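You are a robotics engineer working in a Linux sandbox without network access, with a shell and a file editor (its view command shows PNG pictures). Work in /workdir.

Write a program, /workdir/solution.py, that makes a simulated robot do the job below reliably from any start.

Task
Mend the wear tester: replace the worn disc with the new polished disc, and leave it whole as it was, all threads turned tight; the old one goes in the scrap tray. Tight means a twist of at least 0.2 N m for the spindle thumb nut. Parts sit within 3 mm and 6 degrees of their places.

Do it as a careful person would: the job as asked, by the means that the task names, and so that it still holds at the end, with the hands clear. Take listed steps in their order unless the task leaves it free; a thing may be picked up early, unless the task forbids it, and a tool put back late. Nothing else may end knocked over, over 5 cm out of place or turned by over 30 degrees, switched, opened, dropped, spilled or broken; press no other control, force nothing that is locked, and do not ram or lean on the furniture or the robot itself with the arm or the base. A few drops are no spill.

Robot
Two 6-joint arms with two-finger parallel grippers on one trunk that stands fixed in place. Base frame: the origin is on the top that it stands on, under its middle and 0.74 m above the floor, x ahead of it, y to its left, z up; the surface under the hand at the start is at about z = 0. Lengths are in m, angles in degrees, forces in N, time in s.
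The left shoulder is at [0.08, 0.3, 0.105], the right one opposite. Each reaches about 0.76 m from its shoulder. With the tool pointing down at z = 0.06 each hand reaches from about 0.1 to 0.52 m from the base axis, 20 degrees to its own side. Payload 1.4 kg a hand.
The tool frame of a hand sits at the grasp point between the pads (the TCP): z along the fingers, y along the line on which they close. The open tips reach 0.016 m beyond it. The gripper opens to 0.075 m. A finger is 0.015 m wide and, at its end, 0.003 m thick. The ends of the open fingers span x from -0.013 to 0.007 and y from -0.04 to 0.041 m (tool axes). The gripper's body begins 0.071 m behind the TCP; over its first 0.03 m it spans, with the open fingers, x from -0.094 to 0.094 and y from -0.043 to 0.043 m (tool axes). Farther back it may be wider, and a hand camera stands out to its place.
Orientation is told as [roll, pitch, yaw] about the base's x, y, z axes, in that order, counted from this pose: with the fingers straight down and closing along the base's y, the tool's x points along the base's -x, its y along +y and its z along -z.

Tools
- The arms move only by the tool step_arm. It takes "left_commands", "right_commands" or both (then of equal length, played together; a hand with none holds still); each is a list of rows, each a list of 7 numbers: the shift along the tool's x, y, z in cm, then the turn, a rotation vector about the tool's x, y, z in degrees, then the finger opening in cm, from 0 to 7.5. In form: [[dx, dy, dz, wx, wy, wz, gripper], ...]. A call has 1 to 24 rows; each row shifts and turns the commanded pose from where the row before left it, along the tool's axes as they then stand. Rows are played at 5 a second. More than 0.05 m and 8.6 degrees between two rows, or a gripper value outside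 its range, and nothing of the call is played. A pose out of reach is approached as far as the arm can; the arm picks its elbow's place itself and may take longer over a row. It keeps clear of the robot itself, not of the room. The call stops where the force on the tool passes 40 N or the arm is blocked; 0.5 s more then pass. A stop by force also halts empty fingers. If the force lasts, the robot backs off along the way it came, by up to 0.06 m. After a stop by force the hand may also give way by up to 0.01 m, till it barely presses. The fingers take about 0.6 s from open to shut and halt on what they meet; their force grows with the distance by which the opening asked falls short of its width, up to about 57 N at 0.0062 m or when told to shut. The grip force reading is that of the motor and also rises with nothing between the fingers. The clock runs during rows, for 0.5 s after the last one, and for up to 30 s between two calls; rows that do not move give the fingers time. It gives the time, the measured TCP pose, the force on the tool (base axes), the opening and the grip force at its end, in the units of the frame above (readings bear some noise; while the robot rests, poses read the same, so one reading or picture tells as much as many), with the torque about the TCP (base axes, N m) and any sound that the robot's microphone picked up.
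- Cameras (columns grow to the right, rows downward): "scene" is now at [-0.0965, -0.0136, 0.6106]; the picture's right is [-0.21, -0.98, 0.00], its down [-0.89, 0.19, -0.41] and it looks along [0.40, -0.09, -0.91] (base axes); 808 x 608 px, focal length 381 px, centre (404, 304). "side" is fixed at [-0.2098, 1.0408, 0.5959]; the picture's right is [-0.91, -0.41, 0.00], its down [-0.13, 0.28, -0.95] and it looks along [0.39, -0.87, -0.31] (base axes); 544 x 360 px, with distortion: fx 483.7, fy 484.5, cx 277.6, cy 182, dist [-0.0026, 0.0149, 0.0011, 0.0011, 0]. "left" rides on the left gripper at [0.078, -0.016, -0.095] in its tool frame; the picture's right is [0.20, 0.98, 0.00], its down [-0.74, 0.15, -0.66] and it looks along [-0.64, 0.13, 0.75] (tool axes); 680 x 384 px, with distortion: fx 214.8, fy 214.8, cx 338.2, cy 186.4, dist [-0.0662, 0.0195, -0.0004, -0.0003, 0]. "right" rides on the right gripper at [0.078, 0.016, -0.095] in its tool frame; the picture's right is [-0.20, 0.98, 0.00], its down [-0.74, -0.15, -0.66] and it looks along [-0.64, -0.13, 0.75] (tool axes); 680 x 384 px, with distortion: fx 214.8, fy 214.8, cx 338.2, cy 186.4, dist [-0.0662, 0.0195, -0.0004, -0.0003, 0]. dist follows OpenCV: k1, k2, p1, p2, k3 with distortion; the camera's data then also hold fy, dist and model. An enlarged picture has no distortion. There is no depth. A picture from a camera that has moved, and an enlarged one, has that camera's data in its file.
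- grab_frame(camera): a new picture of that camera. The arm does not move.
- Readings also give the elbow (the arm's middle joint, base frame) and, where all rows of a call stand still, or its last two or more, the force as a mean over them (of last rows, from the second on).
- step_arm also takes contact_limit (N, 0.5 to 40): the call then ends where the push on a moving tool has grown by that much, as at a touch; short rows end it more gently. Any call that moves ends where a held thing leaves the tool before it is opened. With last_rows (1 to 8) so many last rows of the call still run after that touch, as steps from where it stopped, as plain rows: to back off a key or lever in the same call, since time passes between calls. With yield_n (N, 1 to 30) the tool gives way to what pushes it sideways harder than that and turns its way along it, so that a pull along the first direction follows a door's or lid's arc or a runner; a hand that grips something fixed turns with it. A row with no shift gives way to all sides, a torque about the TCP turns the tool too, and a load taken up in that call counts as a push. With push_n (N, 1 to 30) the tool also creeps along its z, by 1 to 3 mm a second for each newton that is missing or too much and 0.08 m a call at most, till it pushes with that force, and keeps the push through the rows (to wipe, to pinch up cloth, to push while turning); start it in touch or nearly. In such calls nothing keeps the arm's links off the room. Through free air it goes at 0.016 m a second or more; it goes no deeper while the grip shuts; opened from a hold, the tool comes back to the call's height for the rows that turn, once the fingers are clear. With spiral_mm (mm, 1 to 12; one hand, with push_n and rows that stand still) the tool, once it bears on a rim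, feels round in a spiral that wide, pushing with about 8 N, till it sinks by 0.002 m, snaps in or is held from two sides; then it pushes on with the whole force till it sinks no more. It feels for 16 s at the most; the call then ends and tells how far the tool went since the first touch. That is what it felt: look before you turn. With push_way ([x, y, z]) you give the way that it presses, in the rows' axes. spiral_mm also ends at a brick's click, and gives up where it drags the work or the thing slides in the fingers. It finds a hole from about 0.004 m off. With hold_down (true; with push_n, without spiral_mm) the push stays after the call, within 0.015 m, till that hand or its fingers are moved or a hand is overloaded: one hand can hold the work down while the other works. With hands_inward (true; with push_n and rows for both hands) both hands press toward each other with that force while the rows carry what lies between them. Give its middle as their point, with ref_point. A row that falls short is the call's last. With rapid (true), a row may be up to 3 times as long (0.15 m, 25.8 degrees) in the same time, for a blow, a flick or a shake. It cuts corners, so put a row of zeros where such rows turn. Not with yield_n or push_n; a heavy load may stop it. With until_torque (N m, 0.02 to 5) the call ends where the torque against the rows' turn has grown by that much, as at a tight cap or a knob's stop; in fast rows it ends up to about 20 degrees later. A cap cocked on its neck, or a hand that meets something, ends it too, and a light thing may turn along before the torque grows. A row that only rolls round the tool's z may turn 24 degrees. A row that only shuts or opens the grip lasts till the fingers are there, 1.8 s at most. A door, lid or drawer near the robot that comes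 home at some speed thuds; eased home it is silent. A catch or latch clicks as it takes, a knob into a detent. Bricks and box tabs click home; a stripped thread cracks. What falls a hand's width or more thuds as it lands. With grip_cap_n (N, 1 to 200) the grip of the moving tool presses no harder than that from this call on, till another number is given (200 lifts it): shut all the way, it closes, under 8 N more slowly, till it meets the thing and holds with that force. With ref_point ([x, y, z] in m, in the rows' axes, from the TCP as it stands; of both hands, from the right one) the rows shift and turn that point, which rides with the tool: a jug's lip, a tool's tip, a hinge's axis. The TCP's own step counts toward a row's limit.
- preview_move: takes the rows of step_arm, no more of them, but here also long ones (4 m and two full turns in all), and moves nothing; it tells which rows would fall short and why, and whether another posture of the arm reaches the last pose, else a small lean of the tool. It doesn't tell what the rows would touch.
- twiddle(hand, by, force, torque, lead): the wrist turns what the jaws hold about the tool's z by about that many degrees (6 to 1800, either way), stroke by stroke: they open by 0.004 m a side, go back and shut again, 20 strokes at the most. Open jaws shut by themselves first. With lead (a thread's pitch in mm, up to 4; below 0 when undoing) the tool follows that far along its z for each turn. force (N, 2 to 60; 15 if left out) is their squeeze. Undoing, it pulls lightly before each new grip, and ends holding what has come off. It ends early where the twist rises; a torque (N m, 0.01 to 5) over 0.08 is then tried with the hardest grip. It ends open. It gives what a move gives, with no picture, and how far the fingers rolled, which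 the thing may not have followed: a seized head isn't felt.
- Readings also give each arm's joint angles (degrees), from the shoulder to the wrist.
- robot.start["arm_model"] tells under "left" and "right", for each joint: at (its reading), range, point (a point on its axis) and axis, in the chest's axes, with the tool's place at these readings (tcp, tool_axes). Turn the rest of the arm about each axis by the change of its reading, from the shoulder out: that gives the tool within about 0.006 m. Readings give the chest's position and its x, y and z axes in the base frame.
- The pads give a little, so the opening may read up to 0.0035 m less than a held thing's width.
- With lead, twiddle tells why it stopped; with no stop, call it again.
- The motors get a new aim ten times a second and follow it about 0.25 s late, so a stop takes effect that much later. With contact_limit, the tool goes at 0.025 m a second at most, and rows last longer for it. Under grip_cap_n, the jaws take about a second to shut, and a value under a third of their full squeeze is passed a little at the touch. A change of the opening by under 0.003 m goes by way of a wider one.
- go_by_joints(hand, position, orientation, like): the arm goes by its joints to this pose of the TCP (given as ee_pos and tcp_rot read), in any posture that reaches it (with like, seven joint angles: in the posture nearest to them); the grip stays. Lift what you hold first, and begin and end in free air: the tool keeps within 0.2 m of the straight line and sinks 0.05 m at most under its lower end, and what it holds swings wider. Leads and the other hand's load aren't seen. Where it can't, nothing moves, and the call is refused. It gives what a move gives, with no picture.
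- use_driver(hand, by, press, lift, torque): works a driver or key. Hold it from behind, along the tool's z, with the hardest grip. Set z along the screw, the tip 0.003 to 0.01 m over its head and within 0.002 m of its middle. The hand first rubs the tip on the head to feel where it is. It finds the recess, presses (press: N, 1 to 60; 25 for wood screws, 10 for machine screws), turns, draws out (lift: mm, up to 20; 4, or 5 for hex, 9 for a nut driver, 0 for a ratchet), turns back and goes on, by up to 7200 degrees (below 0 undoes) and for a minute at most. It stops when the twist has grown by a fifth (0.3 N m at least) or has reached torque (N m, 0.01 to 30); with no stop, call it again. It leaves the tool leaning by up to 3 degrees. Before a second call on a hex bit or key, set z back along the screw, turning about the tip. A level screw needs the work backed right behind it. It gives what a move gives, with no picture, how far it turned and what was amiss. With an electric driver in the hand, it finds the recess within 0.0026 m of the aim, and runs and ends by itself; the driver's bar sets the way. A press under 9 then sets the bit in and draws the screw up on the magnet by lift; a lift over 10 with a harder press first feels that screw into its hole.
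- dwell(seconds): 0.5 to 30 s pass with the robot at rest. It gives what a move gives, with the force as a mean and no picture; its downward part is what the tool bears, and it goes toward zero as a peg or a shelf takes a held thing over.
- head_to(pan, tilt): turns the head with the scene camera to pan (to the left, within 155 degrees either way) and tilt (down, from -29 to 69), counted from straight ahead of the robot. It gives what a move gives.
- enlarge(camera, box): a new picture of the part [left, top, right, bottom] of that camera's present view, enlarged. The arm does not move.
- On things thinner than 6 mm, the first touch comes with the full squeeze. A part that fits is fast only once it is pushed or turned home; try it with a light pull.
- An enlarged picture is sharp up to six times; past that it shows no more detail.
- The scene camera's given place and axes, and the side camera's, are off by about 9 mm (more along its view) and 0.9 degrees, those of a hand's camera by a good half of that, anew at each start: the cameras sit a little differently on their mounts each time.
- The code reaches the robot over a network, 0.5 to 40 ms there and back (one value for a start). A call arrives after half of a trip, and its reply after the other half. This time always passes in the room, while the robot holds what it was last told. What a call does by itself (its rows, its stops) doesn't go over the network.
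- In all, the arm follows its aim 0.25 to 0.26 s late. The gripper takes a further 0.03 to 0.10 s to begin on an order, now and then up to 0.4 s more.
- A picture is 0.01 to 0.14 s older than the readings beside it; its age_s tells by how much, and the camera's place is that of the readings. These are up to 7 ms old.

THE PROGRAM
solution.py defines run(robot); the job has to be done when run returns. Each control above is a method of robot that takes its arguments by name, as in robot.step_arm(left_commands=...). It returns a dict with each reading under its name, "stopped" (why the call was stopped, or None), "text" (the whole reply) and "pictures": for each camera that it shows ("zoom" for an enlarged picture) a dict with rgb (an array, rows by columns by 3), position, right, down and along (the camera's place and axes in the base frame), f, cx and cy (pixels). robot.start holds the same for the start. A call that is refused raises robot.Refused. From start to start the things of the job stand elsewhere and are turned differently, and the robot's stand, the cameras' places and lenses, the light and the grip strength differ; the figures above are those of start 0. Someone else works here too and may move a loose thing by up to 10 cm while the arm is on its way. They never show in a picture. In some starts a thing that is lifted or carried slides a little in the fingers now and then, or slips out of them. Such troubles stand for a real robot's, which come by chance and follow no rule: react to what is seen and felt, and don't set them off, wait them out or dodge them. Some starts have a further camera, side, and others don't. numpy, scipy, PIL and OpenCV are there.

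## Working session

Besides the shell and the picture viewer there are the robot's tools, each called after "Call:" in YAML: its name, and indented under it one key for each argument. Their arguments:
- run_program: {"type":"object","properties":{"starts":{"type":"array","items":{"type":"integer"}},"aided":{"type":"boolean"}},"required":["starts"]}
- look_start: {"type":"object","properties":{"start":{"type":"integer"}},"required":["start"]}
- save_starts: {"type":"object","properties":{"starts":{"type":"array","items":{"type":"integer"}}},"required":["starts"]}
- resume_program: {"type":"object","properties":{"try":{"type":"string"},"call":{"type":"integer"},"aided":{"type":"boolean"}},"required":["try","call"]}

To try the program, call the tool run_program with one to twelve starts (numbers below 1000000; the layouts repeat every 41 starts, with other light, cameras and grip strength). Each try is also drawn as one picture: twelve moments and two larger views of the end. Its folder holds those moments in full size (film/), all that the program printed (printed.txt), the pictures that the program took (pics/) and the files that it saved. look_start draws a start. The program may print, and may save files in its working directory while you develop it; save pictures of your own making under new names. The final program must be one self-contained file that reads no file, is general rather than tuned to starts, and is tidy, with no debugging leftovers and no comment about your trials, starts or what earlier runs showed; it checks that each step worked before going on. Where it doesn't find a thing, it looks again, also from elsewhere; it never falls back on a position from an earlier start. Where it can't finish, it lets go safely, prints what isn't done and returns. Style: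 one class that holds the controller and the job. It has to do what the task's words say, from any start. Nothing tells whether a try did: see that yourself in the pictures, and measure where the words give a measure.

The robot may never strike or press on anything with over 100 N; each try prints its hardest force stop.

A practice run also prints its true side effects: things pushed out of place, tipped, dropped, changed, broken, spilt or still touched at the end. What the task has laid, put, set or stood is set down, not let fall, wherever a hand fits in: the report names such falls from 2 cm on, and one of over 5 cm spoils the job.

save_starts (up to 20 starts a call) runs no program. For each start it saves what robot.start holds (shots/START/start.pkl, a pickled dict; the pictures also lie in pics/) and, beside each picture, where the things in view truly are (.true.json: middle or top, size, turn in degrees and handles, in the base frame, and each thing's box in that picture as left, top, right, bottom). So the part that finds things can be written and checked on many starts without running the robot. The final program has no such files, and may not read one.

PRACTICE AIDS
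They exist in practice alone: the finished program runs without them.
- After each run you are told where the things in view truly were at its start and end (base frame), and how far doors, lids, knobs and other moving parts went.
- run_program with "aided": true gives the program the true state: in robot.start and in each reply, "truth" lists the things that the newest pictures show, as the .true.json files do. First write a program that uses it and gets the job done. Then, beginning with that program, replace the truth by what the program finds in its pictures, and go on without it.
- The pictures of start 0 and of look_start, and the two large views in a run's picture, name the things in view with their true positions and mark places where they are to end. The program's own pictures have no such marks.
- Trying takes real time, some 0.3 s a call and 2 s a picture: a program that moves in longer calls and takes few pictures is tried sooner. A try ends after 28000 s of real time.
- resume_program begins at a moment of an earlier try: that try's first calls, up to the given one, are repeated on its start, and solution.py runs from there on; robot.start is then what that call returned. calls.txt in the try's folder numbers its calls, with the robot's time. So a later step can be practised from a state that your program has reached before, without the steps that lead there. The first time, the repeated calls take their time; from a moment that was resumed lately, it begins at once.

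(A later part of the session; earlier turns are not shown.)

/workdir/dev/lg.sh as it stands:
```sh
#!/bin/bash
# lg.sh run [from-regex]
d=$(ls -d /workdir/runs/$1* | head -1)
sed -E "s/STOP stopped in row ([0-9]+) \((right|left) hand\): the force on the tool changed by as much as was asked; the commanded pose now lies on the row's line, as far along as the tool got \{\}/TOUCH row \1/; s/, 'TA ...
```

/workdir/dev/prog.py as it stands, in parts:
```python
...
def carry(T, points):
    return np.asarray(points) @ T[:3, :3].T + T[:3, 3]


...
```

Call:
run_program:
  starts: [6,1,23,39,13,2,4,5,7,11,12,15]
  aided: true

```text
start 6: the program ran to its end; ended at 675 s after 477 calls; force stops 0; side effects: none; picture: runs/021_start6/film.png
truly, at the start (base frame, m): wear tester base middle [0.354, -0.135, 0.055], turned -75.0 degrees; polished disc middle [0.177, -0.295, 0.02], turned -115.0 degrees; clamp washer middle [0.356, -0.124, 0.07], turned -75.0 degrees; pin bridge middle [0.358, -0.132, 0.105], turned -75.0 degrees; wear pin middle [0.362, -0.146, 0.117], turned -75.0 degrees; pin weight middle [0.362, -0.146, 0.148], turned -75.0 degrees; spindle thumb nut middle [0.356, -0.124, 0.081], turned -75.0 degrees; worn disc middle [0.356, -0.124, 0.062], turned -75.0 degrees; scrap tray floor top [0.257, 0.151, 0.004], turned -76.0 degrees; leaflet middle [0.561, -0.366, 0.133], turned -91.0 degrees; scrap tray middle [0.257, 0.151, 0.014], turned -76.0 degrees; disc stand middle [0.177, -0.295, 0.012], turned -115.0 degrees
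truly, at the end (base frame, m): wear tester base middle [0.354, -0.135, 0.055], turned -75.0 degrees; polished disc middle [0.356, -0.124, 0.062], turned 64.0 degrees; clamp washer middle [0.356, -0.124, 0.07], turned -75.0 degrees; pin bridge middle [0.358, -0.132, 0.105], turned -75.0 degrees; wear pin middle [0.362, -0.147, 0.117], turned -75.0 degrees; pin weight middle [0.194, -0.106, 0.012], turned -16.0 degrees; spindle thumb nut middle [0.356, -0.124, 0.081], turned 37.0 degrees; worn disc middle [0.259, 0.148, 0.008], turned -74.0 degrees; scrap tray floor top [0.258, 0.15, 0.004], turned -76.0 degrees; scrap tray middle [0.258, 0.15, 0.014], turned -76.0 degrees; disc stand middle [0.177, -0.295, 0.012], turned -115.0 degrees; leaflet middle [0.561, -0.366, 0.133], turned -91.0 degrees
Setback: the new disc did not go home
Setback: the bridge slipped out of the fingers
Setback: the bridge is not where it was
Setback: the bridge is nowhere to be seen
Setback: the bridge is nowhere to be seen
Setback: the bridge is nowhere to be seen
Not done: bridge to tester; weight to pin
calls 477 t 675.3 cpu 85

start 1: the program ran to its end; ended at 106 s after 134 calls; force stops 0; side effects: none; picture: runs/021_start1/film.png
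truly, at the start (base frame, m): wear tester base middle [0.325, -0.092, 0.055], turned -45.0 degrees; polished disc middle [0.428, -0.313, 0.02], turned -25.0 degrees; clamp washer middle [0.322, -0.081, 0.07], turned -45.0 degrees; pin bridge middle [0.327, -0.087, 0.105], turned -45.0 degrees; wear pin middle [0.338, -0.098, 0.117], turned -45.0 degrees; pin weight middle [0.338, -0.098, 0.148], turned -45.0 degrees; spindle thumb nut middle [0.322, -0.081, 0.081], turned -45.0 degrees; worn disc middle [0.322, -0.081, 0.062], turned -45.0 degrees; scrap tray floor top [0.227, 0.103, 0.004], turned -35.0 degrees; disc stand middle [0.428, -0.313, 0.012], turned -25.0 degrees; scrap tray middle [0.227, 0.103, 0.014], turned -35.0 degrees; leaflet middle [0.665, -0.106, 0.133], turned -45.0 degrees
truly, at the end (base frame, m): wear tester base middle [0.325, -0.092, 0.055], turned -45.0 degrees; polished disc middle [0.428, -0.313, 0.02], turned -25.0 degrees; clamp washer middle [0.322, -0.081, 0.07], turned -45.0 degrees; pin bridge middle [0.327, -0.087, 0.105], turned -45.0 degrees; wear pin middle [0.338, -0.098, 0.117], turned -45.0 degrees; pin weight middle [0.323, -0.139, 0.068], turned -40.0 degrees; spindle thumb nut middle [0.322, -0.081, 0.081], turned -45.0 degrees; worn disc middle [0.322, -0.081, 0.062], turned -45.0 degrees; scrap tray floor top [0.227, 0.103, 0.004], turned -35.0 degrees; disc stand middle [0.428, -0.313, 0.012], turned -25.0 degrees; scrap tray middle [0.227, 0.103, 0.014], turned -35.0 degrees
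Setback: the weight slipped out of the fingers
Setback: the weight is nowhere to be seen
Setback: the weight is nowhere to be seen
Setback: the weight is nowhere to be seen
Setback: the weight is nowhere to be seen
Not done: weight to table; bridge to table; nut to table; washer to table; worn disc to tray; new disc to tester; washer to tester; nut to tester; bridge to tester; weight to pin
calls 134 t 105.5 cpu 21

start 23: the program ran to its end; ended at 470 s after 307 calls; force stops 0; side effects: none; picture: runs/021_start23/film.png
truly, at the start (base frame, m): wear tester base middle [0.357, -0.085, 0.055], turned -80.0 degrees; polished disc middle [0.211, -0.221, 0.02], turned -96.0 degrees; clamp washer middle [0.36, -0.074, 0.07], turned -80.0 degrees; pin bridge middle [0.362, -0.082, 0.105], turned -80.0 degrees; wear pin middle [0.364, -0.097, 0.117], turned -80.0 degrees; pin weight middle [0.364, -0.097, 0.148], turned -80.0 degrees; spindle thumb nut middle [0.36, -0.074, 0.081], turned -80.0 degrees; worn disc middle [0.36, -0.074, 0.062], turned -80.0 degrees; scrap tray floor top [0.321, 0.173, 0.004], turned -103.0 degrees; scrap tray middle [0.321, 0.173, 0.014], turned -103.0 degrees; leaflet middle [0.508, -0.436, 0.133], turned -89.0 degrees; disc stand middle [0.211, -0.221, 0.012], turned -96.0 degrees
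truly, at the end (base frame, m): wear tester base middle [0.357, -0.085, 0.055], turned -80.0 degrees; polished disc middle [0.36, -0.075, 0.062], turned -100.0 degrees; clamp washer middle [0.36, -0.074, 0.07], turned -80.0 degrees; pin bridge middle [0.069, -0.582, 0.012], turned 90.0 degrees; wear pin middle [0.069, -0.567, 0.051], turned 98.0 degrees; pin weight middle [0.335, -0.325, 0.012], turned -110.0 degrees; spindle thumb nut middle [0.204, -0.104, 0.008], turned -28.0 degrees; worn disc middle [0.322, 0.174, 0.008], turned -73.0 degrees; scrap tray floor top [0.321, 0.173, 0.004], turned -103.0 degrees; scrap tray middle [0.321, 0.173, 0.014], turned -103.0 degrees; disc stand middle [0.21, -0.221, 0.012], turned -96.0 degrees; leaflet middle [0.508, -0.436, 0.133], turned -89.0 degrees
Setback: the right arm was stopped on its way
Setback: the right arm was stopped on its way
Setback: the right arm was stopped on its way
Setback: the right arm was stopped on its way
Setback: the right arm was stopped on its way
Not done: nut to tester; bridge to tester; weight to pin
calls 307 t 470.0 cpu 35

start 39: the program ran to its end; ended at 561 s after 373 calls; force stops 0; side effects: none; picture: runs/021_start39/film.png
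truly, at the start (base frame, m): wear tester base middle [0.177, -0.045, 0.055], turned -87.0 degrees; polished disc middle [0.163, -0.218, 0.02], turned -93.0 degrees; clamp washer middle [0.182, -0.034, 0.07], turned -87.0 degrees; pin bridge middle [0.182, -0.042, 0.105], turned -87.0 degrees; wear pin middle [0.183, -0.057, 0.117], turned -87.0 degrees; pin weight middle [0.183, -0.057, 0.148], turned -87.0 degrees; spindle thumb nut middle [0.181, -0.034, 0.081], turned -87.0 degrees; worn disc middle [0.182, -0.034, 0.062], turned -87.0 degrees; scrap tray floor top [0.353, 0.112, 0.004], turned -121.0 degrees; leaflet middle [0.507, -0.304, 0.133], turned -104.0 degrees; scrap tray middle [0.353, 0.112, 0.014], turned -121.0 degrees; disc stand middle [0.163, -0.218, 0.012], turned -93.0 degrees
truly, at the end (base frame, m): wear tester base middle [0.177, -0.045, 0.055], turned -87.0 degrees; polished disc middle [0.181, -0.034, 0.062], turned -77.0 degrees; clamp washer middle [0.182, -0.034, 0.07], turned -88.0 degrees; pin bridge middle [0.182, -0.043, 0.105], turned -87.0 degrees; wear pin middle [0.183, -0.057, 0.117], turned -86.0 degrees; pin weight middle [0.182, -0.056, 0.148], turned -86.0 degrees; spindle thumb nut middle [0.181, -0.034, 0.081], turned 16.0 degrees; worn disc middle [0.354, 0.111, 0.008], turned -91.0 degrees; scrap tray floor top [0.353, 0.112, 0.004], turned -121.0 degrees; scrap tray middle [0.353, 0.112, 0.014], turned -121.0 degrees; disc stand middle [0.163, -0.218, 0.012], turned -93.0 degrees; leaflet middle [0.507, -0.304, 0.133], turned -104.0 degrees; yellow exposure panel middle [0.236, -0.793, 0.068], turned -90.0 degrees
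calls 373 t 560.9 cpu 37

start 13: the program ran to its end; ended at 569 s after 389 calls; force stops 0; side effects: none; picture: runs/021_start13/film.png
truly, at the start (base frame, m): wear tester base middle [0.249, -0.167, 0.055], turned -136.0 degrees; polished disc middle [0.183, -0.37, 0.02], turned -85.0 degrees; clamp washer middle [0.26, -0.163, 0.07], turned -136.0 degrees; pin bridge middle [0.254, -0.169, 0.105], turned -136.0 degrees; wear pin middle [0.243, -0.179, 0.117], turned -136.0 degrees; pin weight middle [0.243, -0.179, 0.148], turned -136.0 degrees; spindle thumb nut middle [0.26, -0.163, 0.081], turned -136.0 degrees; worn disc middle [0.26, -0.163, 0.062], turned -136.0 degrees; scrap tray floor top [0.24, 0.149, 0.004], turned -62.0 degrees; leaflet middle [0.503, -0.42, 0.133], turned -90.0 degrees; scrap tray middle [0.24, 0.149, 0.014], turned -62.0 degrees; disc stand middle [0.183, -0.37, 0.012], turned -85.0 degrees
truly, at the end (base frame, m): wear tester base middle [0.249, -0.167, 0.055], turned -136.0 degrees; polished disc middle [0.259, -0.163, 0.062], turned -47.0 degrees; clamp washer middle [0.26, -0.163, 0.07], turned -157.0 degrees; pin bridge middle [0.254, -0.169, 0.105], turned -136.0 degrees; wear pin middle [0.244, -0.18, 0.117], turned -136.0 degrees; pin weight middle [0.244, -0.179, 0.148], turned -124.0 degrees; spindle thumb nut middle [0.26, -0.163, 0.081], turned 26.0 degrees; worn disc middle [0.244, 0.148, 0.008], turned -102.0 degrees; scrap tray floor top [0.24, 0.149, 0.004], turned -62.0 degrees; disc stand middle [0.184, -0.37, 0.012], turned -85.0 degrees; scrap tray middle [0.24, 0.149, 0.014], turned -62.0 degrees; leaflet middle [0.503, -0.42, 0.133], turned -90.0 degrees
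Setback: the nut is not where it was
calls 389 t 569.4 cpu 41

start 2: the program ran to its end; ended at 551 s after 371 calls; force stops 0; side effects: none; picture: runs/021_start2/film.png
truly, at the start (base frame, m): wear tester base middle [0.328, -0.147, 0.055], turned -89.0 degrees; polished disc middle [0.311, -0.35, 0.02], turned -109.0 degrees; clamp washer middle [0.333, -0.137, 0.07], turned -89.0 degrees; pin bridge middle [0.333, -0.145, 0.105], turned -89.0 degrees; wear pin middle [0.334, -0.16, 0.117], turned -89.0 degrees; pin weight middle [0.334, -0.16, 0.148], turned -89.0 degrees; spindle thumb nut middle [0.333, -0.137, 0.081], turned -89.0 degrees; worn disc middle [0.333, -0.137, 0.062], turned -89.0 degrees; scrap tray floor top [0.358, 0.163, 0.004], turned -58.0 degrees; leaflet middle [0.524, -0.385, 0.133], turned -86.0 degrees; disc stand middle [0.311, -0.35, 0.012], turned -109.0 degrees; scrap tray middle [0.358, 0.163, 0.014], turned -58.0 degrees
truly, at the end (base frame, m): wear tester base middle [0.328, -0.147, 0.055], turned -89.0 degrees; polished disc middle [0.333, -0.137, 0.062], turned -20.0 degrees; clamp washer middle [0.333, -0.137, 0.07], turned -89.0 degrees; pin bridge middle [0.333, -0.145, 0.105], turned -89.0 degrees; wear pin middle [0.334, -0.16, 0.117], turned -88.0 degrees; pin weight middle [0.335, -0.16, 0.148], turned -84.0 degrees; spindle thumb nut middle [0.333, -0.137, 0.081], turned 73.0 degrees; worn disc middle [0.359, 0.164, 0.008], turned -78.0 degrees; scrap tray floor top [0.358, 0.163, 0.004], turned -58.0 degrees; scrap tray middle [0.358, 0.163, 0.014], turned -58.0 degrees; disc stand middle [0.309, -0.35, 0.012], turned -109.0 degrees; leaflet middle [0.524, -0.385, 0.133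], turned -86.0 degrees
calls 371 t 550.7 cpu 33

start 4: the program ran to its end; ended at 569 s after 374 calls; force stops 0; side effects: none; picture: runs/021_start4/film.png
truly, at the start (base frame, m): wear tester base middle [0.229, -0.047, 0.055], turned -118.0 degrees; polished disc middle [0.363, -0.274, 0.02], turned -53.0 degrees; clamp washer middle [0.239, -0.041, 0.07], turned -118.0 degrees; pin bridge middle [0.235, -0.048, 0.105], turned -118.0 degrees; wear pin middle [0.228, -0.061, 0.117], turned -118.0 degrees; pin weight middle [0.228, -0.061, 0.148], turned -118.0 degrees; spindle thumb nut middle [0.239, -0.041, 0.081], turned -118.0 degrees; worn disc middle [0.239, -0.041, 0.062], turned -118.0 degrees; scrap tray floor top [0.336, 0.18, 0.004], turned -64.0 degrees; disc stand middle [0.363, -0.274, 0.012], turned -53.0 degrees; leaflet middle [0.553, -0.353, 0.133], turned -91.0 degrees; scrap tray middle [0.336, 0.18, 0.014], turned -64.0 degrees
truly, at the end (base frame, m): wear tester base middle [0.229, -0.047, 0.055], turned -118.0 degrees; polished disc middle [0.239, -0.04, 0.062], turned -8.0 degrees; clamp washer middle [0.238, -0.041, 0.07], turned -128.0 degrees; pin bridge middle [0.235, -0.048, 0.105], turned -118.0 degrees; wear pin middle [0.228, -0.061, 0.117], turned -118.0 degrees; pin weight middle [0.229, -0.062, 0.148], turned -118.0 degrees; spindle thumb nut middle [0.239, -0.041, 0.081], turned 43.0 degrees; worn disc middle [0.334, 0.182, 0.008], turned -74.0 degrees; scrap tray floor top [0.336, 0.18, 0.004], turned -64.0 degrees; scrap tray middle [0.336, 0.18, 0.014], turned -64.0 degrees; disc stand middle [0.362, -0.274, 0.012], turned -53.0 degrees; leaflet middle [0.553, -0.353, 0.133], turned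 -91.0 degrees; yellow exposure panel middle [0.236, -0.793, 0.068], turned -90.0 degrees; purple exposure panel middle [0.308, -0.793, 0.068], turned -90.0 degrees
calls 374 t 569.1 cpu 31

start 5: the program ran to its end; ended at 689 s after 442 calls; force stops 0; side effects: none; picture: runs/021_start5/film.png
truly, at the start (base frame, m): wear tester base middle [0.244, -0.066, 0.055], turned -122.0 degrees; polished disc middle [0.224, -0.291, 0.02], turned -76.0 degrees; clamp washer middle [0.253, -0.061, 0.07], turned -122.0 degrees; pin bridge middle [0.249, -0.067, 0.105], turned -122.0 degrees; wear pin middle [0.241, -0.08, 0.117], turned -122.0 degrees; pin weight middle [0.241, -0.08, 0.148], turned -122.0 degrees; spindle thumb nut middle [0.253, -0.061, 0.081], turned -122.0 degrees; worn disc middle [0.253, -0.061, 0.062], turned -122.0 degrees; scrap tray floor top [0.369, 0.264, 0.004], turned -57.0 degrees; leaflet middle [0.499, -0.257, 0.133], turned -84.0 degrees; scrap tray middle [0.369, 0.264, 0.014], turned -57.0 degrees; disc stand middle [0.224, -0.291, 0.012], turned -76.0 degrees
truly, at the end (base frame, m): wear tester base middle [0.243, -0.066, 0.055], turned -122.0 degrees; polished disc middle [0.253, -0.06, 0.062], turned 28.0 degrees; clamp washer middle [0.253, -0.06, 0.07], turned -152.0 degrees; pin bridge middle [0.249, -0.068, 0.105], turned -122.0 degrees; wear pin middle [0.241, -0.081, 0.117], turned -122.0 degrees; pin weight middle [0.242, -0.081, 0.148], turned -105.0 degrees; spindle thumb nut middle [0.253, -0.061, 0.081], turned 29.0 degrees; worn disc middle [0.371, 0.264, 0.008], turned -57.0 degrees; scrap tray floor top [0.369, 0.264, 0.004], turned -57.0 degrees; scrap tray middle [0.369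, 0.264, 0.014], turned -57.0 degrees; disc stand middle [0.222, -0.291, 0.012], turned -76.0 degrees; leaflet middle [0.499, -0.257, 0.133], turned -84.0 degrees; yellow exposure panel middle [0.236, -0.793, 0.068], turned -90.0 degrees; purple exposure panel middle [0.308, -0.793, 0.068], turned -90.0 degrees
Setback: the nut did not catch the thread
Setback: the nut did not catch the thread
Setback: the weight is not where it was
calls 442 t 689.4 cpu 47

start 7: the program ran to its end; ended at 423 s after 284 calls; force stops 0; side effects: none; picture: runs/021_start7/film.png
truly, at the start (base frame, m): wear tester base middle [0.224, -0.007, 0.055], turned -149.0 degrees; polished disc middle [0.227, -0.289, 0.02], turned -113.0 degrees; clamp washer middle [0.235, -0.006, 0.07], turned -149.0 degrees; pin bridge middle [0.229, -0.01, 0.105], turned -149.0 degrees; wear pin middle [0.216, -0.018, 0.117], turned -149.0 degrees; pin weight middle [0.216, -0.018, 0.148], turned -149.0 degrees; spindle thumb nut middle [0.235, -0.006, 0.081], turned -149.0 degrees; worn disc middle [0.235, -0.006, 0.062], turned -149.0 degrees; scrap tray floor top [0.369, 0.221, 0.004], turned -103.0 degrees; scrap tray middle [0.369, 0.221, 0.014], turned -103.0 degrees; leaflet middle [0.54, -0.273, 0.133], turned -102.0 degrees; disc stand middle [0.227, -0.289, 0.012], turned -113.0 degrees
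truly, at the end (base frame, m): wear tester base middle [0.224, -0.007, 0.055], turned -149.0 degrees; polished disc middle [0.227, -0.289, 0.02], turned -113.0 degrees; clamp washer middle [0.173, -0.547, 0.004], turned 97.0 degrees; pin bridge middle [0.08, -0.576, 0.012], turned 96.0 degrees; wear pin middle [0.079, -0.56, 0.051], turned 97.0 degrees; pin weight middle [0.349, -0.208, 0.012], turned 165.0 degrees; spindle thumb nut middle [0.268, -0.162, 0.008], turned 127.0 degrees; worn disc middle [0.236, -0.006, 0.062], turned -146.0 degrees; scrap tray floor top [0.369, 0.221, 0.004], turned -103.0 degrees; scrap tray middle [0.369, 0.221, 0.014], turned -103.0 degrees; disc stand middle [0.227, -0.289, 0.012], turned -113.0 degrees; leaflet middle [0.54, -0.273, 0.133], turned -102.0 degrees
Setback: the nut slipped out of the fingers
Setback: the right wrist was stopped
Setback: the right wrist was stopped
Setback: the right wrist was stopped
Setback: the tester is not where it was
Setback: the tester is not where it was
Setback: the tester is not where it was
Setback: the tester is not where it was
Setback: the tester is not where it was
Not done: worn disc to tray; new disc to tester; washer to tester; nut to tester; bridge to tester; weight to pin
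calls 284 t 423.3 cpu 49

start 11: the program ran to its end; ended at 638 s after 398 calls; force stops 0; side effects: none; picture: runs/021_start11/film.png
truly, at the start (base frame, m): wear tester base middle [0.249, -0.169, 0.055], turned -104.0 degrees; polished disc middle [0.22, -0.39, 0.02], turned -87.0 degrees; clamp washer middle [0.256, -0.161, 0.07], turned -104.0 degrees; pin bridge middle [0.254, -0.169, 0.105], turned -104.0 degrees; wear pin middle [0.251, -0.183, 0.117], turned -104.0 degrees; pin weight middle [0.251, -0.183, 0.148], turned -104.0 degrees; spindle thumb nut middle [0.256, -0.161, 0.081], turned -104.0 degrees; worn disc middle [0.256, -0.161, 0.062], turned -104.0 degrees; scrap tray floor top [0.34, 0.094, 0.004], turned -77.0 degrees; disc stand middle [0.22, -0.39, 0.012], turned -87.0 degrees; scrap tray middle [0.34, 0.094, 0.014], turned -77.0 degrees; leaflet middle [0.495, -0.46, 0.133], turned -82.0 degrees
truly, at the end (base frame, m): wear tester base middle [0.249, -0.169, 0.055], turned -104.0 degrees; polished disc middle [0.256, -0.161, 0.062], turned -54.0 degrees; clamp washer middle [0.256, -0.161, 0.07], turned -102.0 degrees; pin bridge middle [0.255, -0.169, 0.105], turned -103.0 degrees; wear pin middle [0.251, -0.183, 0.117], turned -104.0 degrees; pin weight middle [0.251, -0.182, 0.148], turned -103.0 degrees; spindle thumb nut middle [0.256, -0.161, 0.081], turned 103.0 degrees; worn disc middle [0.345, 0.092, 0.008], turned -107.0 degrees; scrap tray floor top [0.34, 0.094, 0.004], turned -77.0 degrees; disc stand middle [0.219, -0.39, 0.012], turned -87.0 degrees; scrap tray middle [0.34, 0.094, 0.014], turned -77.0 degrees; leaflet middle [0.495, -0.46, 0.133], turned -82.0 degrees
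Setback: the nut is not where it was
calls 398 t 637.8 cpu 54

start 12: the program ran to its end; ended at 343 s after 187 calls; force stops 0; side effects: none; picture: runs/021_start12/film.png
truly, at the start (base frame, m): wear tester base middle [0.262, -0.04, 0.055], turned -97.0 degrees; polished disc middle [0.232, -0.324, 0.02], turned -116.0 degrees; clamp washer middle [0.268, -0.03, 0.07], turned -97.0 degrees; pin bridge middle [0.267, -0.038, 0.105], turned -97.0 degrees; wear pin middle [0.265, -0.053, 0.117], turned -97.0 degrees; pin weight middle [0.265, -0.053, 0.148], turned -97.0 degrees; spindle thumb nut middle [0.268, -0.03, 0.081], turned -97.0 degrees; worn disc middle [0.268, -0.03, 0.062], turned -97.0 degrees; scrap tray floor top [0.129, 0.166, 0.004], turned -88.0 degrees; disc stand middle [0.232, -0.324, 0.012], turned -116.0 degrees; leaflet middle [0.456, -0.402, 0.133], turned -89.0 degrees; scrap tray middle [0.129, 0.166, 0.014], turned -88.0 degrees
truly, at the end (base frame, m): wear tester base middle [0.262, -0.04, 0.055], turned -97.0 degrees; polished disc middle [0.232, -0.324, 0.02], turned -116.0 degrees; clamp washer middle [0.266, -0.475, 0.004], turned 159.0 degrees; pin bridge middle [0.154, -0.584, 0.012], turned 109.0 degrees; wear pin middle [0.149, -0.57, 0.051], turned 114.0 degrees; pin weight middle [0.022, -0.54, 0.012], turned 114.0 degrees; spindle thumb nut middle [-0.062, -0.583, 0.008], turned 126.0 degrees; worn disc middle [0.267, -0.593, 0.004], turned 144.0 degrees; scrap tray floor top [0.129, 0.166, 0.004], turned -88.0 degrees; disc stand middle [0.232, -0.324, 0.012], turned -116.0 degrees; leaflet middle [0.456, -0.402, 0.133], turned -89.0 degrees; scrap tray middle [0.129, 0.166,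 0.014], turned -88.0 degrees
Setback: the right arm was stopped on its way
Setback: the right arm was stopped on its way
Setback: the right arm was stopped on its way
Setback: the right arm was stopped on its way
Setback: the right arm was stopped on its way
Not done: worn disc to tray; new disc to tester; washer to tester; nut to tester; bridge to tester; weight to pin
calls 187 t 343.3 cpu 33

start 15: the program ran to its end; ended at 566 s after 378 calls; force stops 0; side effects: none; picture: runs/021_start15/film.png
truly, at the start (base frame, m): wear tester base middle [0.304, -0.08, 0.055], turned -103.0 degrees; polished disc middle [0.208, -0.339, 0.02], turned -81.0 degrees; clamp washer middle [0.311, -0.071, 0.07], turned -103.0 degrees; pin bridge middle [0.309, -0.079, 0.105], turned -103.0 degrees; wear pin middle [0.306, -0.094, 0.117], turned -103.0 degrees; pin weight middle [0.306, -0.094, 0.148], turned -103.0 degrees; spindle thumb nut middle [0.311, -0.071, 0.081], turned -103.0 degrees; worn disc middle [0.311, -0.071, 0.062], turned -103.0 degrees; scrap tray floor top [0.262, 0.149, 0.004], turned -80.0 degrees; disc stand middle [0.208, -0.339, 0.012], turned -81.0 degrees; leaflet middle [0.461, -0.429, 0.133], turned -91.0 degrees; scrap tray middle [0.262, 0.149, 0.014], turned -80.0 degrees
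truly, at the end (base frame, m): wear tester base middle [0.304, -0.08, 0.055], turned -103.0 degrees; polished disc middle [0.311, -0.071, 0.062], turned -63.0 degrees; clamp washer middle [0.311, -0.071, 0.07], turned -114.0 degrees; pin bridge middle [0.116, -0.614, 0.012], turned 106.0 degrees; wear pin middle [0.114, -0.599, 0.051], turned 104.0 degrees; pin weight middle [0.007, -0.585, 0.012], turned 130.0 degrees; spindle thumb nut middle [0.151, -0.096, 0.008], turned 100.0 degrees; worn disc middle [0.264, 0.155, 0.008], turned -80.0 degrees; scrap tray floor top [0.262, 0.149, 0.004], turned -81.0 degrees; disc stand middle [0.207, -0.338, 0.012], turned -81.0 degrees; scrap tray middle [0.262, 0.149, 0.014], turned -81.0 degrees; leaflet middle [0.461, -0.429, 0.133], turned -91.0 degrees
Setback: the nut slipped out of the fingers
Setback: the nut did not catch the thread
Setback: the nut did not catch the thread
Setback: the nut did not catch the thread
Setback: the nut did not catch the thread
Setback: the nut did not catch the thread
Not done: nut to tester; bridge to tester; weight to pin
calls 378 t 565.6 cpu 45
```

```bash
cd /workdir/dev
sed -i 's#^d=.*#d=/workdir/runs/$1#' lg.sh
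for s in 1 6 7 15; do echo "=== $s"; W=250 ./lg.sh 021_start$s | grep -B7 -A9 -m1 'slipped'; done
```

```text
=== 1
  #13 fit14 look_at ['tester'] d[-2.2 1.1 0.6|0.3 0.2 -0.1] share 0.86 n 513
  #14 descend z 178.5 calls 1 miss[-1.2 -0.2 2.0|0.3 -0.3 0.1] trim[1.6 0.4 -1.9|0.1 0.0 -0.1] F[0.9, 1.2, 0.8]
  #15 fit15 look_at ['tester'] d[-0.8 -0.2 -0.2|-0.1 0.1 -0.0] share 0.79 n 556
  #16 descend z 156.5 calls 1 miss[-0.7 0.1 0.1|0.1 -0.2 -0.1] trim[0.4 0.3 0.1|0.4 -0.2 -0.0] F[1.5, 2.0, 0.9]
  #17 fingers 0 gap 46.9 force 54.2 F[-0.5, 0.2, -0.3]
  #19 fit16 look_at_load ['weight'] d[0.4 0.2 -0.5|-0.3 -0.6 0.1] share 0.71 n 137
  #21 step_arm {} STOP stopped in row 8 (right hand): the held thing left the tool; the commanded pose is now the measured one {} F[-2.0, -0.4, -2.6] M[-0.04, 0.09, -0.06] gap 0.0
!! #21 the weight slipped out of the fingers
!! back off #21
  #22 fingers 56 gap 56.0 force 0.0 F[-1.0, -0.9, -1.6]
  #24 fit17 spot ['weight'] d[-9.9 1.8 -1.4|-0.1 -0.1 -0.0] share 0.28 n 25
  #24 fit18 spot ['weight'] d[-9.2 0.8 -0.6|0.0 -0.0 0.0] share 0.17 n 16
  #24 fit19 spot ['weight'] d[3.1 11.5 0.8|-0.0 -0.0 0.0] share 0.22 n 23
  #24 fit20 spot ['weight'] d[0.0 0.0 0.0|0.0 0.0 0.0] share 0.00 n 0
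  #25 fit21 spot ['weight'] d[3.0 3.7 -0.6|-0.0 0.0 -0.0] share 0.06 n 4
  #26 travel right [ 45 200 210 -20   0   0] cpu 0.0
  #28 fit22 spot ['weight'] d[-9.8 -2.0 -1.2|-0.1 -0.0 -0.0] share 0.28 n 25
=== 6
  #341 fit91 look_at ['bridge'] d[0.9 1.5 0.4|0.3 -0.4 -0.3] share 0.73 n 279
  #342 descend z 40.5 calls 1 miss[2.0 -0.9 -1.3|0.3 0.1 0.1] trim[-0.3 1.2 -1.1|-0.1 -0.2 0.1] F[0.4, -1.2, 1.3]
  #343 fit92 look_at ['bridge'] d[0.2 -0.4 -1.0|-1.3 0.3 0.1] share 0.65 n 240
  #346 descend z 18.5 calls 3 miss[-0.4 -1.8 -0.2|0.1 0.3 -0.1] trim[2.3 2.5 -2.8|0.3 -0.4 0.2] F[0.1, -0.8, 2.2]
  #347 fingers 0 gap 27.9 force 54.7 F[1.0, 1.2, 1.5]
  #349 fit93 look_at_load ['bridge'] d[-0.1 0.1 0.3|0.1 -0.2 0.4] share 0.90 n 169
  #350 step_arm {} STOP stopped in row 9 (right hand): the held thing left the tool; the commanded pose is now the measured one {} F[0.4, -0.3, 0.2] M[0.0, 0.04, 0.01] gap 0.0
!! #350 the bridge slipped out of the fingers
!! back off #350
  #351 fingers 56 gap 55.8 force 0.0 F[0.8, -0.2, -0.6]
  #353 fit94 spot ['bridge'] d[-1.5 1.4 -1.9|0.2 -0.0 7.5] share 0.34 n 105
  #353 fit95 spot ['bridge'] d[-22.0 -7.7 -5.8|-0.2 0.1 7.4] share 0.35 n 107
  #353 fit96 spot ['bridge'] d[1.2 -0.3 -3.6|0.0 0.1 -0.0] share 0.41 n 122
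  #353 fit97 spot ['bridge'] d[11.9 -0.0 -2.3|-0.3 0.2 0.2] share 0.43 n 125
  #353 fit98 spot ['bridge'] d[1.9 -1.9 -0.4|0.3 -0.0 1.7] share 0.94 n 281
  #353 fit99 spot ['bridge'] d[-2.4 1.8 -0.2|-0.2 0.0 1.6] share 0.71 n 217
  #353 fit100 spot ['bridge'] d[0.2 24.6 -0.7|-0.0 -0.0 -0.7] share 0.04 n 13
=== 7
  #126 fingers 56 gap 55.8 force 0.1 F[0.0, 0.4, 0.5]
  #128 fit39 look_at ['tester'] d[0.6 -0.4 0.1|0.0 -0.0 0.2] share 0.84 n 577
  #129 back miss[1.0 -0.7 2.7|0.1 0.0 -0.1]
  #130 fingers 0 gap 25.3 force 57.2 F[0.5, 2.0, -0.2]
  #133 fit40 look_at ['tester'] d[-5.1 5.4 -0.3|0.8 0.5 -0.1] share 0.78 n 484
  #133 pull True 11.3
  #134 step_arm {} STOP stopped in row 2 (right hand): the held thing left the tool; the commanded pose is now the measured one {} F[0.9, 0.8, 0.3] M[-0.02, 0.06, -0.01] gap 0.0
!! #134 the nut slipped out of the fingers
!! back off #134
  #135 fingers 56 gap 55.9 force 0.1 F[-0.3, 0.8, 1.4]
  plan merit 6.6 right [ 57 323 102   0   0  54]
  #137 travel right [ 57 323 147  -3   0  54] cpu 0.0
  #138 fit41 look_at ['tester'] d[0.2 3.4 1.3|0.3 -0.2 0.0] share 0.83 n 562
  #139 fit42 look_at_part ['nut'] d[0.5 0.6 0.2|-0.6 0.1 -0.0] share 0.67 n 95
  #139 found nut tester [ 0.238 -0.031  0.082] truth [0.235, -0.006, 0.089] tilt 0
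== nut -> table #139 t=220.3
  plan merit 6.4 right [ 57 323 102   0   0  54]
=== 15
  #124 fingers 56 gap 55.2 force 0.1 F[2.8, 2.3, 1.6]
  #126 fit37 look_at ['tester'] d[-0.3 -0.2 0.1|-0.1 0.1 0.0] share 0.89 n 559
  #127 back miss[0.2 1.4 1.6|0.1 -0.2 0.2]
  #128 fingers 0 gap 25.0 force 57.0 F[-0.3, -1.3, 0.2]
  #131 fit38 look_at ['tester'] d[5.4 5.7 -0.0|1.1 -0.2 -0.2] share 0.77 n 568
  #131 pull True 9.8
  #132 step_arm {} STOP stopped in row 8 (right hand): the held thing left the tool; the commanded pose is now the measured one {} F[1.8, 0.3, 0.9] M[-0.02, 0.02, 0.01] gap 0.0
!! #132 the nut slipped out of the fingers
!! back off #132
  #133 fingers 56 gap 56.1 force 0.0 F[0.0, 0.0, 0.1]
  plan merit 6.4 right [ 40 347 102   0   0 -43]
  #136 travel right [ 40 347 147  -5   0 -43] cpu 0.1
  #137 fit39 look_at ['tester'] d[-2.9 -5.2 1.6|-1.1 0.4 0.0] share 0.84 n 658
  #138 fit40 look_at_part ['nut'] d[-0.7 -1.9 -3.9|0.1 -0.2 0.0] share 0.23 n 32
  #139 fit41 look_at_part ['nut'] d[-0.7 -2.1 -5.0|0.0 -0.2 0.0] share 0.28 n 39
  #140 fit42 spot ['nut'] d[0.6 -0.7 -0.7|0.0 0.0 0.0] share 0.89 n 58
  #140 fit43 spot ['nut'] d[-4.3 11.4 -1.4|-0.0 0.0 -0.0] share 0.41 n 27
```

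```bash
cd /workdir/dev; W=200 ./lg.sh 021_start6 "slipped" | grep -v "spot .* share 0.[0-5]" | head -40; echo; W=200 ./lg.sh 021_start15 "slipped" | head -22; ls ../runs/021_start6/pics | sed -n '1,3p'; ls ../runs/021_start6/pics | grep -E '^(35|36)'
```

```text
!! #350 the bridge slipped out of the fingers
!! back off #350
  #351 fingers 56 gap 55.8 force 0.0 F[0.8, -0.2, -0.6]
  #353 fit98 spot ['bridge'] d[1.9 -1.9 -0.4|0.3 -0.0 1.7] share 0.94 n 281
  #353 fit99 spot ['bridge'] d[-2.4 1.8 -0.2|-0.2 0.0 1.6] share 0.71 n 217
  #354 fit102 spot ['bridge'] d[-0.1 0.0 -0.0|0.0 0.0 0.1] share 0.87 n 261
  #354 found bridge table [ 0.07 -0.59  0.  ] truth [0.066, -0.585, 0.012] tilt 0
== bridge -> tester #354 t=521.0
  plan merit 6.7 right [-88 309  18 -10   0   0]
  #355 travel right [-88 309 143 -10   0   0] cpu 0.0
  #356 fit103 look_at ['bridge'] d[9.7 11.3 1.0|2.2 0.1 -0.3] share 0.85 n 321
  #357 descend z 40.5 calls 1 miss[0.3 0.9 -4.1|0.6 0.4 0.2] trim[-0.6 0.1 1.8|-0.1 0.2 -0.1] F[-0.3, -0.9, -0.4]
  #358 fit104 look_at ['bridge'] d[-1.0 1.4 -0.5|-0.1 -0.0 0.2] share 0.92 n 345
  #361 descend z 18.5 calls 3 miss[0.7 1.6 -0.3|0.0 -0.1 0.0] trim[0.0 -1.7 -1.7|0.4 0.5 0.4] F[0.5, 0.4, 1.5]
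  #362 fingers 0 gap 27.9 force 55.2 F[0.2, -1.6, 1.4]
  #364 fit105 look_at_load ['bridge'] d[-0.0 0.0 -0.4|-0.1 -0.2 -0.3] share 0.92 n 168
  #367 travel right [ 33 348 173  -6   9  72] cpu 0.4
  #368 fit106 look_at ['tester'] d[0.3 3.5 0.0|0.1 0.3 -0.2] share 0.93 n 232
  #369 fit107 look_at_load ['bridge'] d[0.0 -0.0 -0.0|-0.1 -0.0 -0.1] share 0.79 n 155
  #370 descend z 139.5 calls 1 miss[-0.8 -1.2 -2.0|0.0 -0.1 -0.2] trim[0.6 1.4 5.0|0.1 -0.2 0.4] F[-1.3, 1.0, -1.1]
  #371 fit108 look_at ['tester'] d[0.9 -0.3 0.1|0.6 -0.0 -0.1] share 0.87 n 248
  ~load est-true [0.7 1.2 0.4] tilt 0.7/0
  #373 descend z 130.5 calls 2 miss[0.2 0.7 0.3|-0.1 -0.0 -0.1] trim[-0.8 -0.5 6.5|0.3 -1.2 0.2] F[0.9, 0.7, -2.2]
  #376 touch high 0.7 off[0.1 -0.4 1.0|0.4 -1.0 0.0]
  #377 fingers 48 gap 47.7 force 0.1 F[-0.9, -0.1, -1.6]
  #379 fit109 look_at ['tester'] d[-0.9 -0.1 0.1|-0.3 0.2 -0.1] share 0.71 n 414
  #380 fit110 look_at_part ['bridge'] d[0.1 -1.1 3.5|0.8 -2.6 -0.7] share 0.72 n 170
!! #380 the bridge is not where it was
!! back off #380
  #381 fingers 68 gap 67.3 force 0.0 F[1.2, 0.9, 0.0]
  plan merit 6.8 right [ 32 348 111  -3  10  73]
  #383 travel right [ 32 348 222 -15  10  73] cpu 0.0
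  #384 fit111 look_at ['tester'] d[1.1 0.3 -0.2|-0.3 -0.2 -0.3] share 0.57 n 342
  #385 fit112 look_at_part ['bridge'] d[0.9 -1.5 4.2|1.3 -2.3 -0.5] share 0.70 n 155
  #386 fit113 look_at_part ['bridge'] d[2.0 -1.9 -10.3|0.4 -2.5 -0.5] share 0.70 n 160
  #389 travel right [ 45 200 210 -20   0   0] cpu 0.0
  #393 fit134 spot ['bridge'] d[-64.7 115.8 77.7|-1.1 0.1 7.7] share 0.82 n 166
  #393 fit135 spot ['bridge'] d[30.8 -124.0 80.1|0.9 0.5 8.2] share 0.89 n 171
  #395 travel right [  0 200 210 -20   0   0] cpu 0.0
  #401 travel right [-50 200 210 -20   0   0] cpu 0.0

!! #132 the nut slipped out of the fingers
!! back off #132
  #133 fingers 56 gap 56.1 force 0.0 F[0.0, 0.0, 0.1]
  plan merit 6.4 right [ 40 347 102   0   0 -43]
  #136 travel right [ 40 347 147  -5   0 -43] cpu 0.1
  #137 fit39 look_at ['tester'] d[-2.9 -5.2 1.6|-1.1 0.4 0.0] share 0.84 n 658
  #138 fit40 look_at_part ['nut'] d[-0.7 -1.9 -3.9|0.1 -0.2 0.0] share 0.23 n 32
  #139 fit41 look_at_part ['nut'] d[-0.7 -2.1 -5.0|0.0 -0.2 0.0] share 0.28 n 39
  #140 fit42 spot ['nut'] d[0.6 -0.7 -0.7|0.0 0.0 0.0] share 0.89 n 58
  #140 fit43 spot ['nut'] d[-4.3 11.4 -1.4|-0.0 0.0 -0.0] share 0.41 n 27
  #140 fit44 spot ['nut'] d[4.6 -4.6 0.4|0.0 -0.0 -0.0] share 0.43 n 30
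  #141 fit45 spot ['nut'] d[-2.0 0.7 4.1|0.1 -0.3 -0.0] share 0.83 n 54
  #141 found nut table [ 0.204 -0.125  0.   ] truth [0.19, -0.12, 0.008] tilt 180
== nut -> table #141 t=225.3
== washer -> table #141 t=225.3
  plan merit 8.4 right [ 40 346  83  -5   1  17]
  #142 travel right [ 40 346 125  -5   1  17] cpu 0.0
  #143 fit46 look_at ['tester'] d[1.1 -0.1 1.1|0.6 -0.5 0.2] share 0.90 n 602
  #144 descend z 96.0 calls 1 miss[1.3 -2.5 1.9|-0.4 -0.4 0.2] trim[-0.2 1.9 -2.9|0.1 -0.0 0.2] F[-0.1, -0.8, -0.1]
  #145 fit47 look_at ['tester'] d[0.1 0.3 -0.3|-0.1 0.2 -0.1] share 0.90 n 554
  #148 descend z 83.3 calls 3 miss[-2.0 0.3 -0.5|-0.3 0.4 -0.0] trim[3.7 -1.4 -0.8|-0.1 -0.5 0.1] F[-0.4, 0.4, 1.2]
  #149 fingers 0 gap 26.3 force 57.0 F[-0.6, -1.2, -0.2]
000_left.json
000_left.png
000_right.json
355_zoom.json
355_zoom.png
362_zoom.json
362_zoom.png
```

View /workdir/runs/021_start1/film.png

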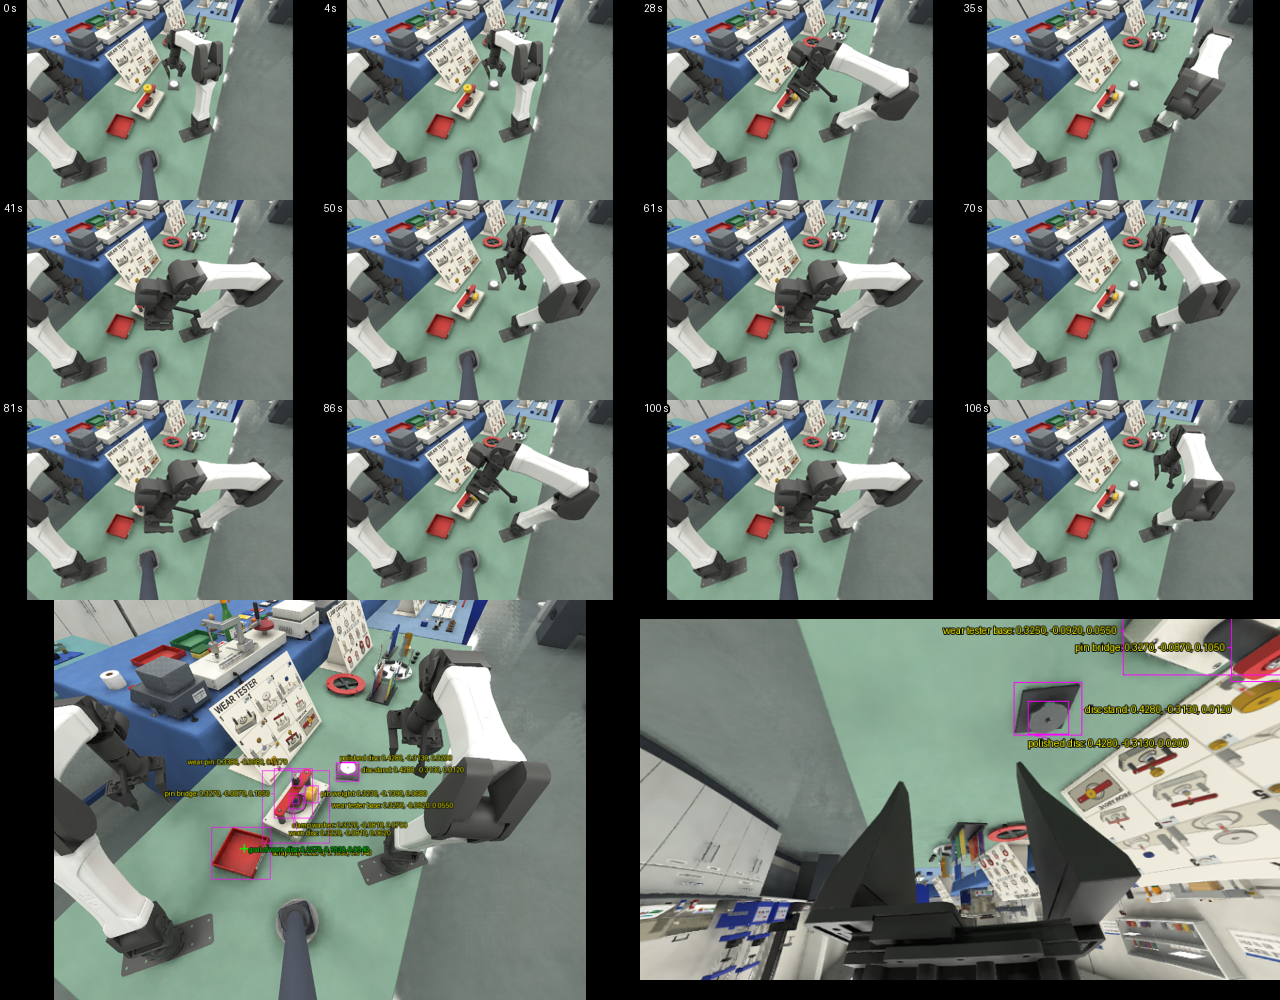

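```bash
cd /workdir/dev
for s in 23 12; do echo "=== $s"; W=330 ./lg.sh 021_start$s | grep -B6 -A6 -m1 '^!!'; done; echo; W=330 ./lg.sh 021_start7 "== nut -> table #139" | grep -v "fingers\|back miss" | grep -B5 -A3 '^!! #' | head -60
```

```text
=== 23
  ~load est-true [-0.5  0.   0.5] tilt 0.5/1
  #251 fit70 look_at ['tester'] d[2.8 -1.0 1.8|-0.3 -0.2 -0.3] share 0.77 n 427
  ~load est-true [0.3 0.3 0.3] tilt 0.9/1
  #253 fit71 look_at ['tester'] d[-1.2 -3.5 -0.1|-0.7 0.4 0.0] share 0.76 n 510
  ~load est-true [0.6 0.4 0.2] tilt 1.1/1
  #254 step_arm {'rapid': True} STOP None {'right hand out of reach, approached as far as the arm can': 'row 1 (row 1: joint 4 at its end (1 is at the shoulder); short by 0.003 m and 11.0 degrees)'} F[-3.3, -1.5, -2.2] M[-0.03, -0.02, 0.06] gap 0.0258
!! #254 the right arm was stopped on its way
!! back off #254
== nut -> tester #255 t=396.5
  #256 travel right [ 38 366 134  -2  -1  92] cpu 0.1
  #257 fit72 look_at ['tester'] d[-1.6 4.6 -1.6|0.9 -0.2 0.3] share 0.81 n 422
  #258 fit73 look_at_load ['nut'] d[-0.0 -0.0 -0.0|-0.0 -0.0 -0.0] share 0.60 n 74
  #259 descend z 117.7 calls 1 miss[0.1 -0.0 0.1|0.0 -0.5 0.1] trim[1.1 0.9 -1.3|-0.2 0.2 0.5] F[0.3, 0.4, 0.9]
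=== 12
  #163 descend z 87.9 calls 1 miss[-0.6 -0.3 -1.5|-0.1 0.4 -0.1] trim[4.7 -0.6 -0.6|0.0 -0.2 0.1] F[-1.5, -0.5, 1.4]
  #164 fit48 look_at ['tester'] d[0.4 -0.2 -0.5|-0.2 0.2 0.0] share 0.88 n 512
  #165 descend z 74.0 calls 1 miss[-0.3 0.8 0.5|0.1 0.0 0.2] trim[4.1 -0.9 -2.1|-0.1 0.1 0.1] F[0.9, 1.0, 1.5]
  #166 fingers 0 gap 56.7 force 49.8 F[-0.6, -0.6, 0.3]
  #168 fit49 look_at_load ['worn disc'] d[0.5 0.4 -2.2|0.3 1.1 -0.1] share 0.67 n 155
  #169 step_arm {} STOP None {'right hand out of reach, approached as far as the arm can': 'row 12 (row 12: the arm would meet the other arm; short by 0.005 m and 0.0 degrees)'} F[-1.6, -8.2, -5.5] M[0.07, 0.06, 0.01] gap 0.0567
!! #169 the right arm was stopped on its way
!! back off #169
  #170 step_arm {} STOP None {'right hand out of reach, approached as far as the arm can': 'row 1 (row 1: the arm would meet the other arm; short by 0.006 m and 0.0 degrees)'} F[-0.5, -5.7, -4.4] M[0.04, 0.03, 0.03] gap 0.0567
== worn disc -> tray #170 t=307.3
  #171 step_arm {} STOP None {'right hand out of reach, approached as far as the arm can': 'row 1 (row 1: the arm would meet the other arm; short by 0.02 m and 2.0 degrees)'} F[-1.0, -4.4, -2.9] M[0.03, 0.03, 0.04] gap 0.0567
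!! #171 the right arm was stopped on its way
!! back off #171

  #148 fit46 look_at ['tester'] d[-1.8 3.2 0.7|0.3 0.3 0.1] share 0.77 n 481
  #150 fit47 look_at ['tester'] d[-2.9 0.8 -1.1|0.2 0.1 -0.1] share 0.78 n 590
  #152 fit48 look_at ['tester'] d[-1.7 -0.8 -2.5|0.0 0.2 -0.3] share 0.79 n 507
  #155 fit49 look_at ['tester'] d[5.6 -5.4 0.9|-0.8 -0.4 0.2] share 0.85 n 585
  #158 step_arm {'rapid': True} STOP stopped in row 6 (right hand): the held thing left the tool; the commanded pose is now the measured one {} F[3.1, 4.0, 1.8] M[0.05, -0.03, 0.03] gap 0.0003
!! #158 the right wrist was stopped
!! back off #158
== nut -> table #160 t=244.8
  plan merit 6.5 right [ 57 323 102   0   0  44]
--
  #169 fit53 look_at ['tester'] d[-1.6 2.9 0.8|0.3 0.1 0.1] share 0.75 n 473
  #171 fit54 look_at ['tester'] d[-3.5 1.2 -1.4|0.3 0.3 -0.1] share 0.79 n 594
  #173 fit55 look_at ['tester'] d[-1.6 -1.1 -2.4|-0.0 0.0 -0.3] share 0.81 n 511
  #176 fit56 look_at ['tester'] d[5.7 -5.5 0.9|-0.8 -0.3 0.2] share 0.82 n 567
  #179 step_arm {'rapid': True} STOP stopped in row 6 (right hand): the held thing left the tool; the commanded pose is now the measured one {} F[4.5, 5.2, 1.6] M[-0.01, 0.01, 0.01] gap 0.0
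!! #179 the right wrist was stopped
!! back off #179
== nut -> table #181 t=271.7
  plan merit 6.5 right [ 57 323 102   0   0  54]
--
  #190 fit60 look_at ['tester'] d[-2.3 3.5 0.7|0.3 0.3 0.1] share 0.83 n 466
  #192 fit61 look_at ['tester'] d[-2.7 0.6 -1.4|0.2 0.0 -0.1] share 0.78 n 595
  #194 fit62 look_at ['tester'] d[-0.8 -1.7 -2.4|0.1 0.2 -0.1] share 0.81 n 514
  #197 fit63 look_at ['tester'] d[4.4 -3.9 1.1|-0.8 -0.4 -0.1] share 0.83 n 578
  #200 step_arm {'rapid': True} STOP stopped in row 6 (right hand): the held thing left the tool; the commanded pose is now the measured one {} F[2.5, 2.3, 0.2] M[0.02, -0.06, 0.1] gap 0.0002
!! #200 the right wrist was stopped
!! back off #200
== nut -> table #202 t=299.2
  plan merit 6.5 right [ 57 323 102   0   0  54]
--
  plan merit 5.3 left [-62 374  74  -8  -6 -37]
  #251 travel right [-20 200 210 -20   0   0] cpu 0.0
  #252 fit76 calibrate [] d[-5.4 1.6 1.9|0.1 -0.0 0.1] share 0.90 n 155
  #253 travel left [-62 374 124  -8  -6 -37] cpu 0.1
  #254 fit77 look_at ['tester'] d[8.1 -19.5 -11.3|-7.0 3.7 -0.9] share 0.18 n 121
!! #254 the tester is not where it was
!! back off #254
  #257 fit78 spot ['tester'] d[14.5 -7.7 -0.4|0.2 0.2 0.6] share 0.45 n 287
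  #257 fit79 spot ['tester'] d[-5.8 10.8 -23.3|1.7 2.1 -13.7] share 0.70 n 422
--
== worn disc -> tray #258 t=380.8
  plan merit 5.3 left [-62 374  74  -8  -6 -37]
  #259 travel right [-20 200 210 -20   0   0] cpu 0.0
  #260 travel left [-62 374 124  -8  -6 -37] cpu 0.0
  #261 fit85 look_at ['tester'] d[10.0 -20.9 -13.3|-5.4 3.7 1.0] share 0.20 n 125
!! #261 the tester is not where it was
!! back off #261
  #264 fit86 spot ['tester'] d[14.4 -7.8 0.3|0.1 0.3 6.4] share 0.47 n 301
  #264 fit87 spot ['tester'] d[-5.8 10.8 -22.9|1.7 2.1 -13.7] share 0.71 n 419
--
== worn disc -> tray #265 t=391.1
  plan merit 5.3 left [-62 374  74  -8  -6 -37]
  #266 travel right [-20 200 210 -20   0   0] cpu 0.0
  #267 travel left [-62 374 124  -8  -6 -37] cpu 0.0
  #268 fit93 look_at ['tester'] d[9.8 -22.6 -16.9|-4.8 2.1 1.8] share 0.21 n 130
!! #268 the tester is not where it was
!! back off #268
  #271 fit94 spot ['tester'] d[15.0 -8.0 -1.2|0.2 0.3 0.7] share 0.45 n 283
  #271 fit95 spot ['tester'] d[-5.9 10.8 -23.2|1.7 2.1 -13.7] share 0.70 n 419
--
```

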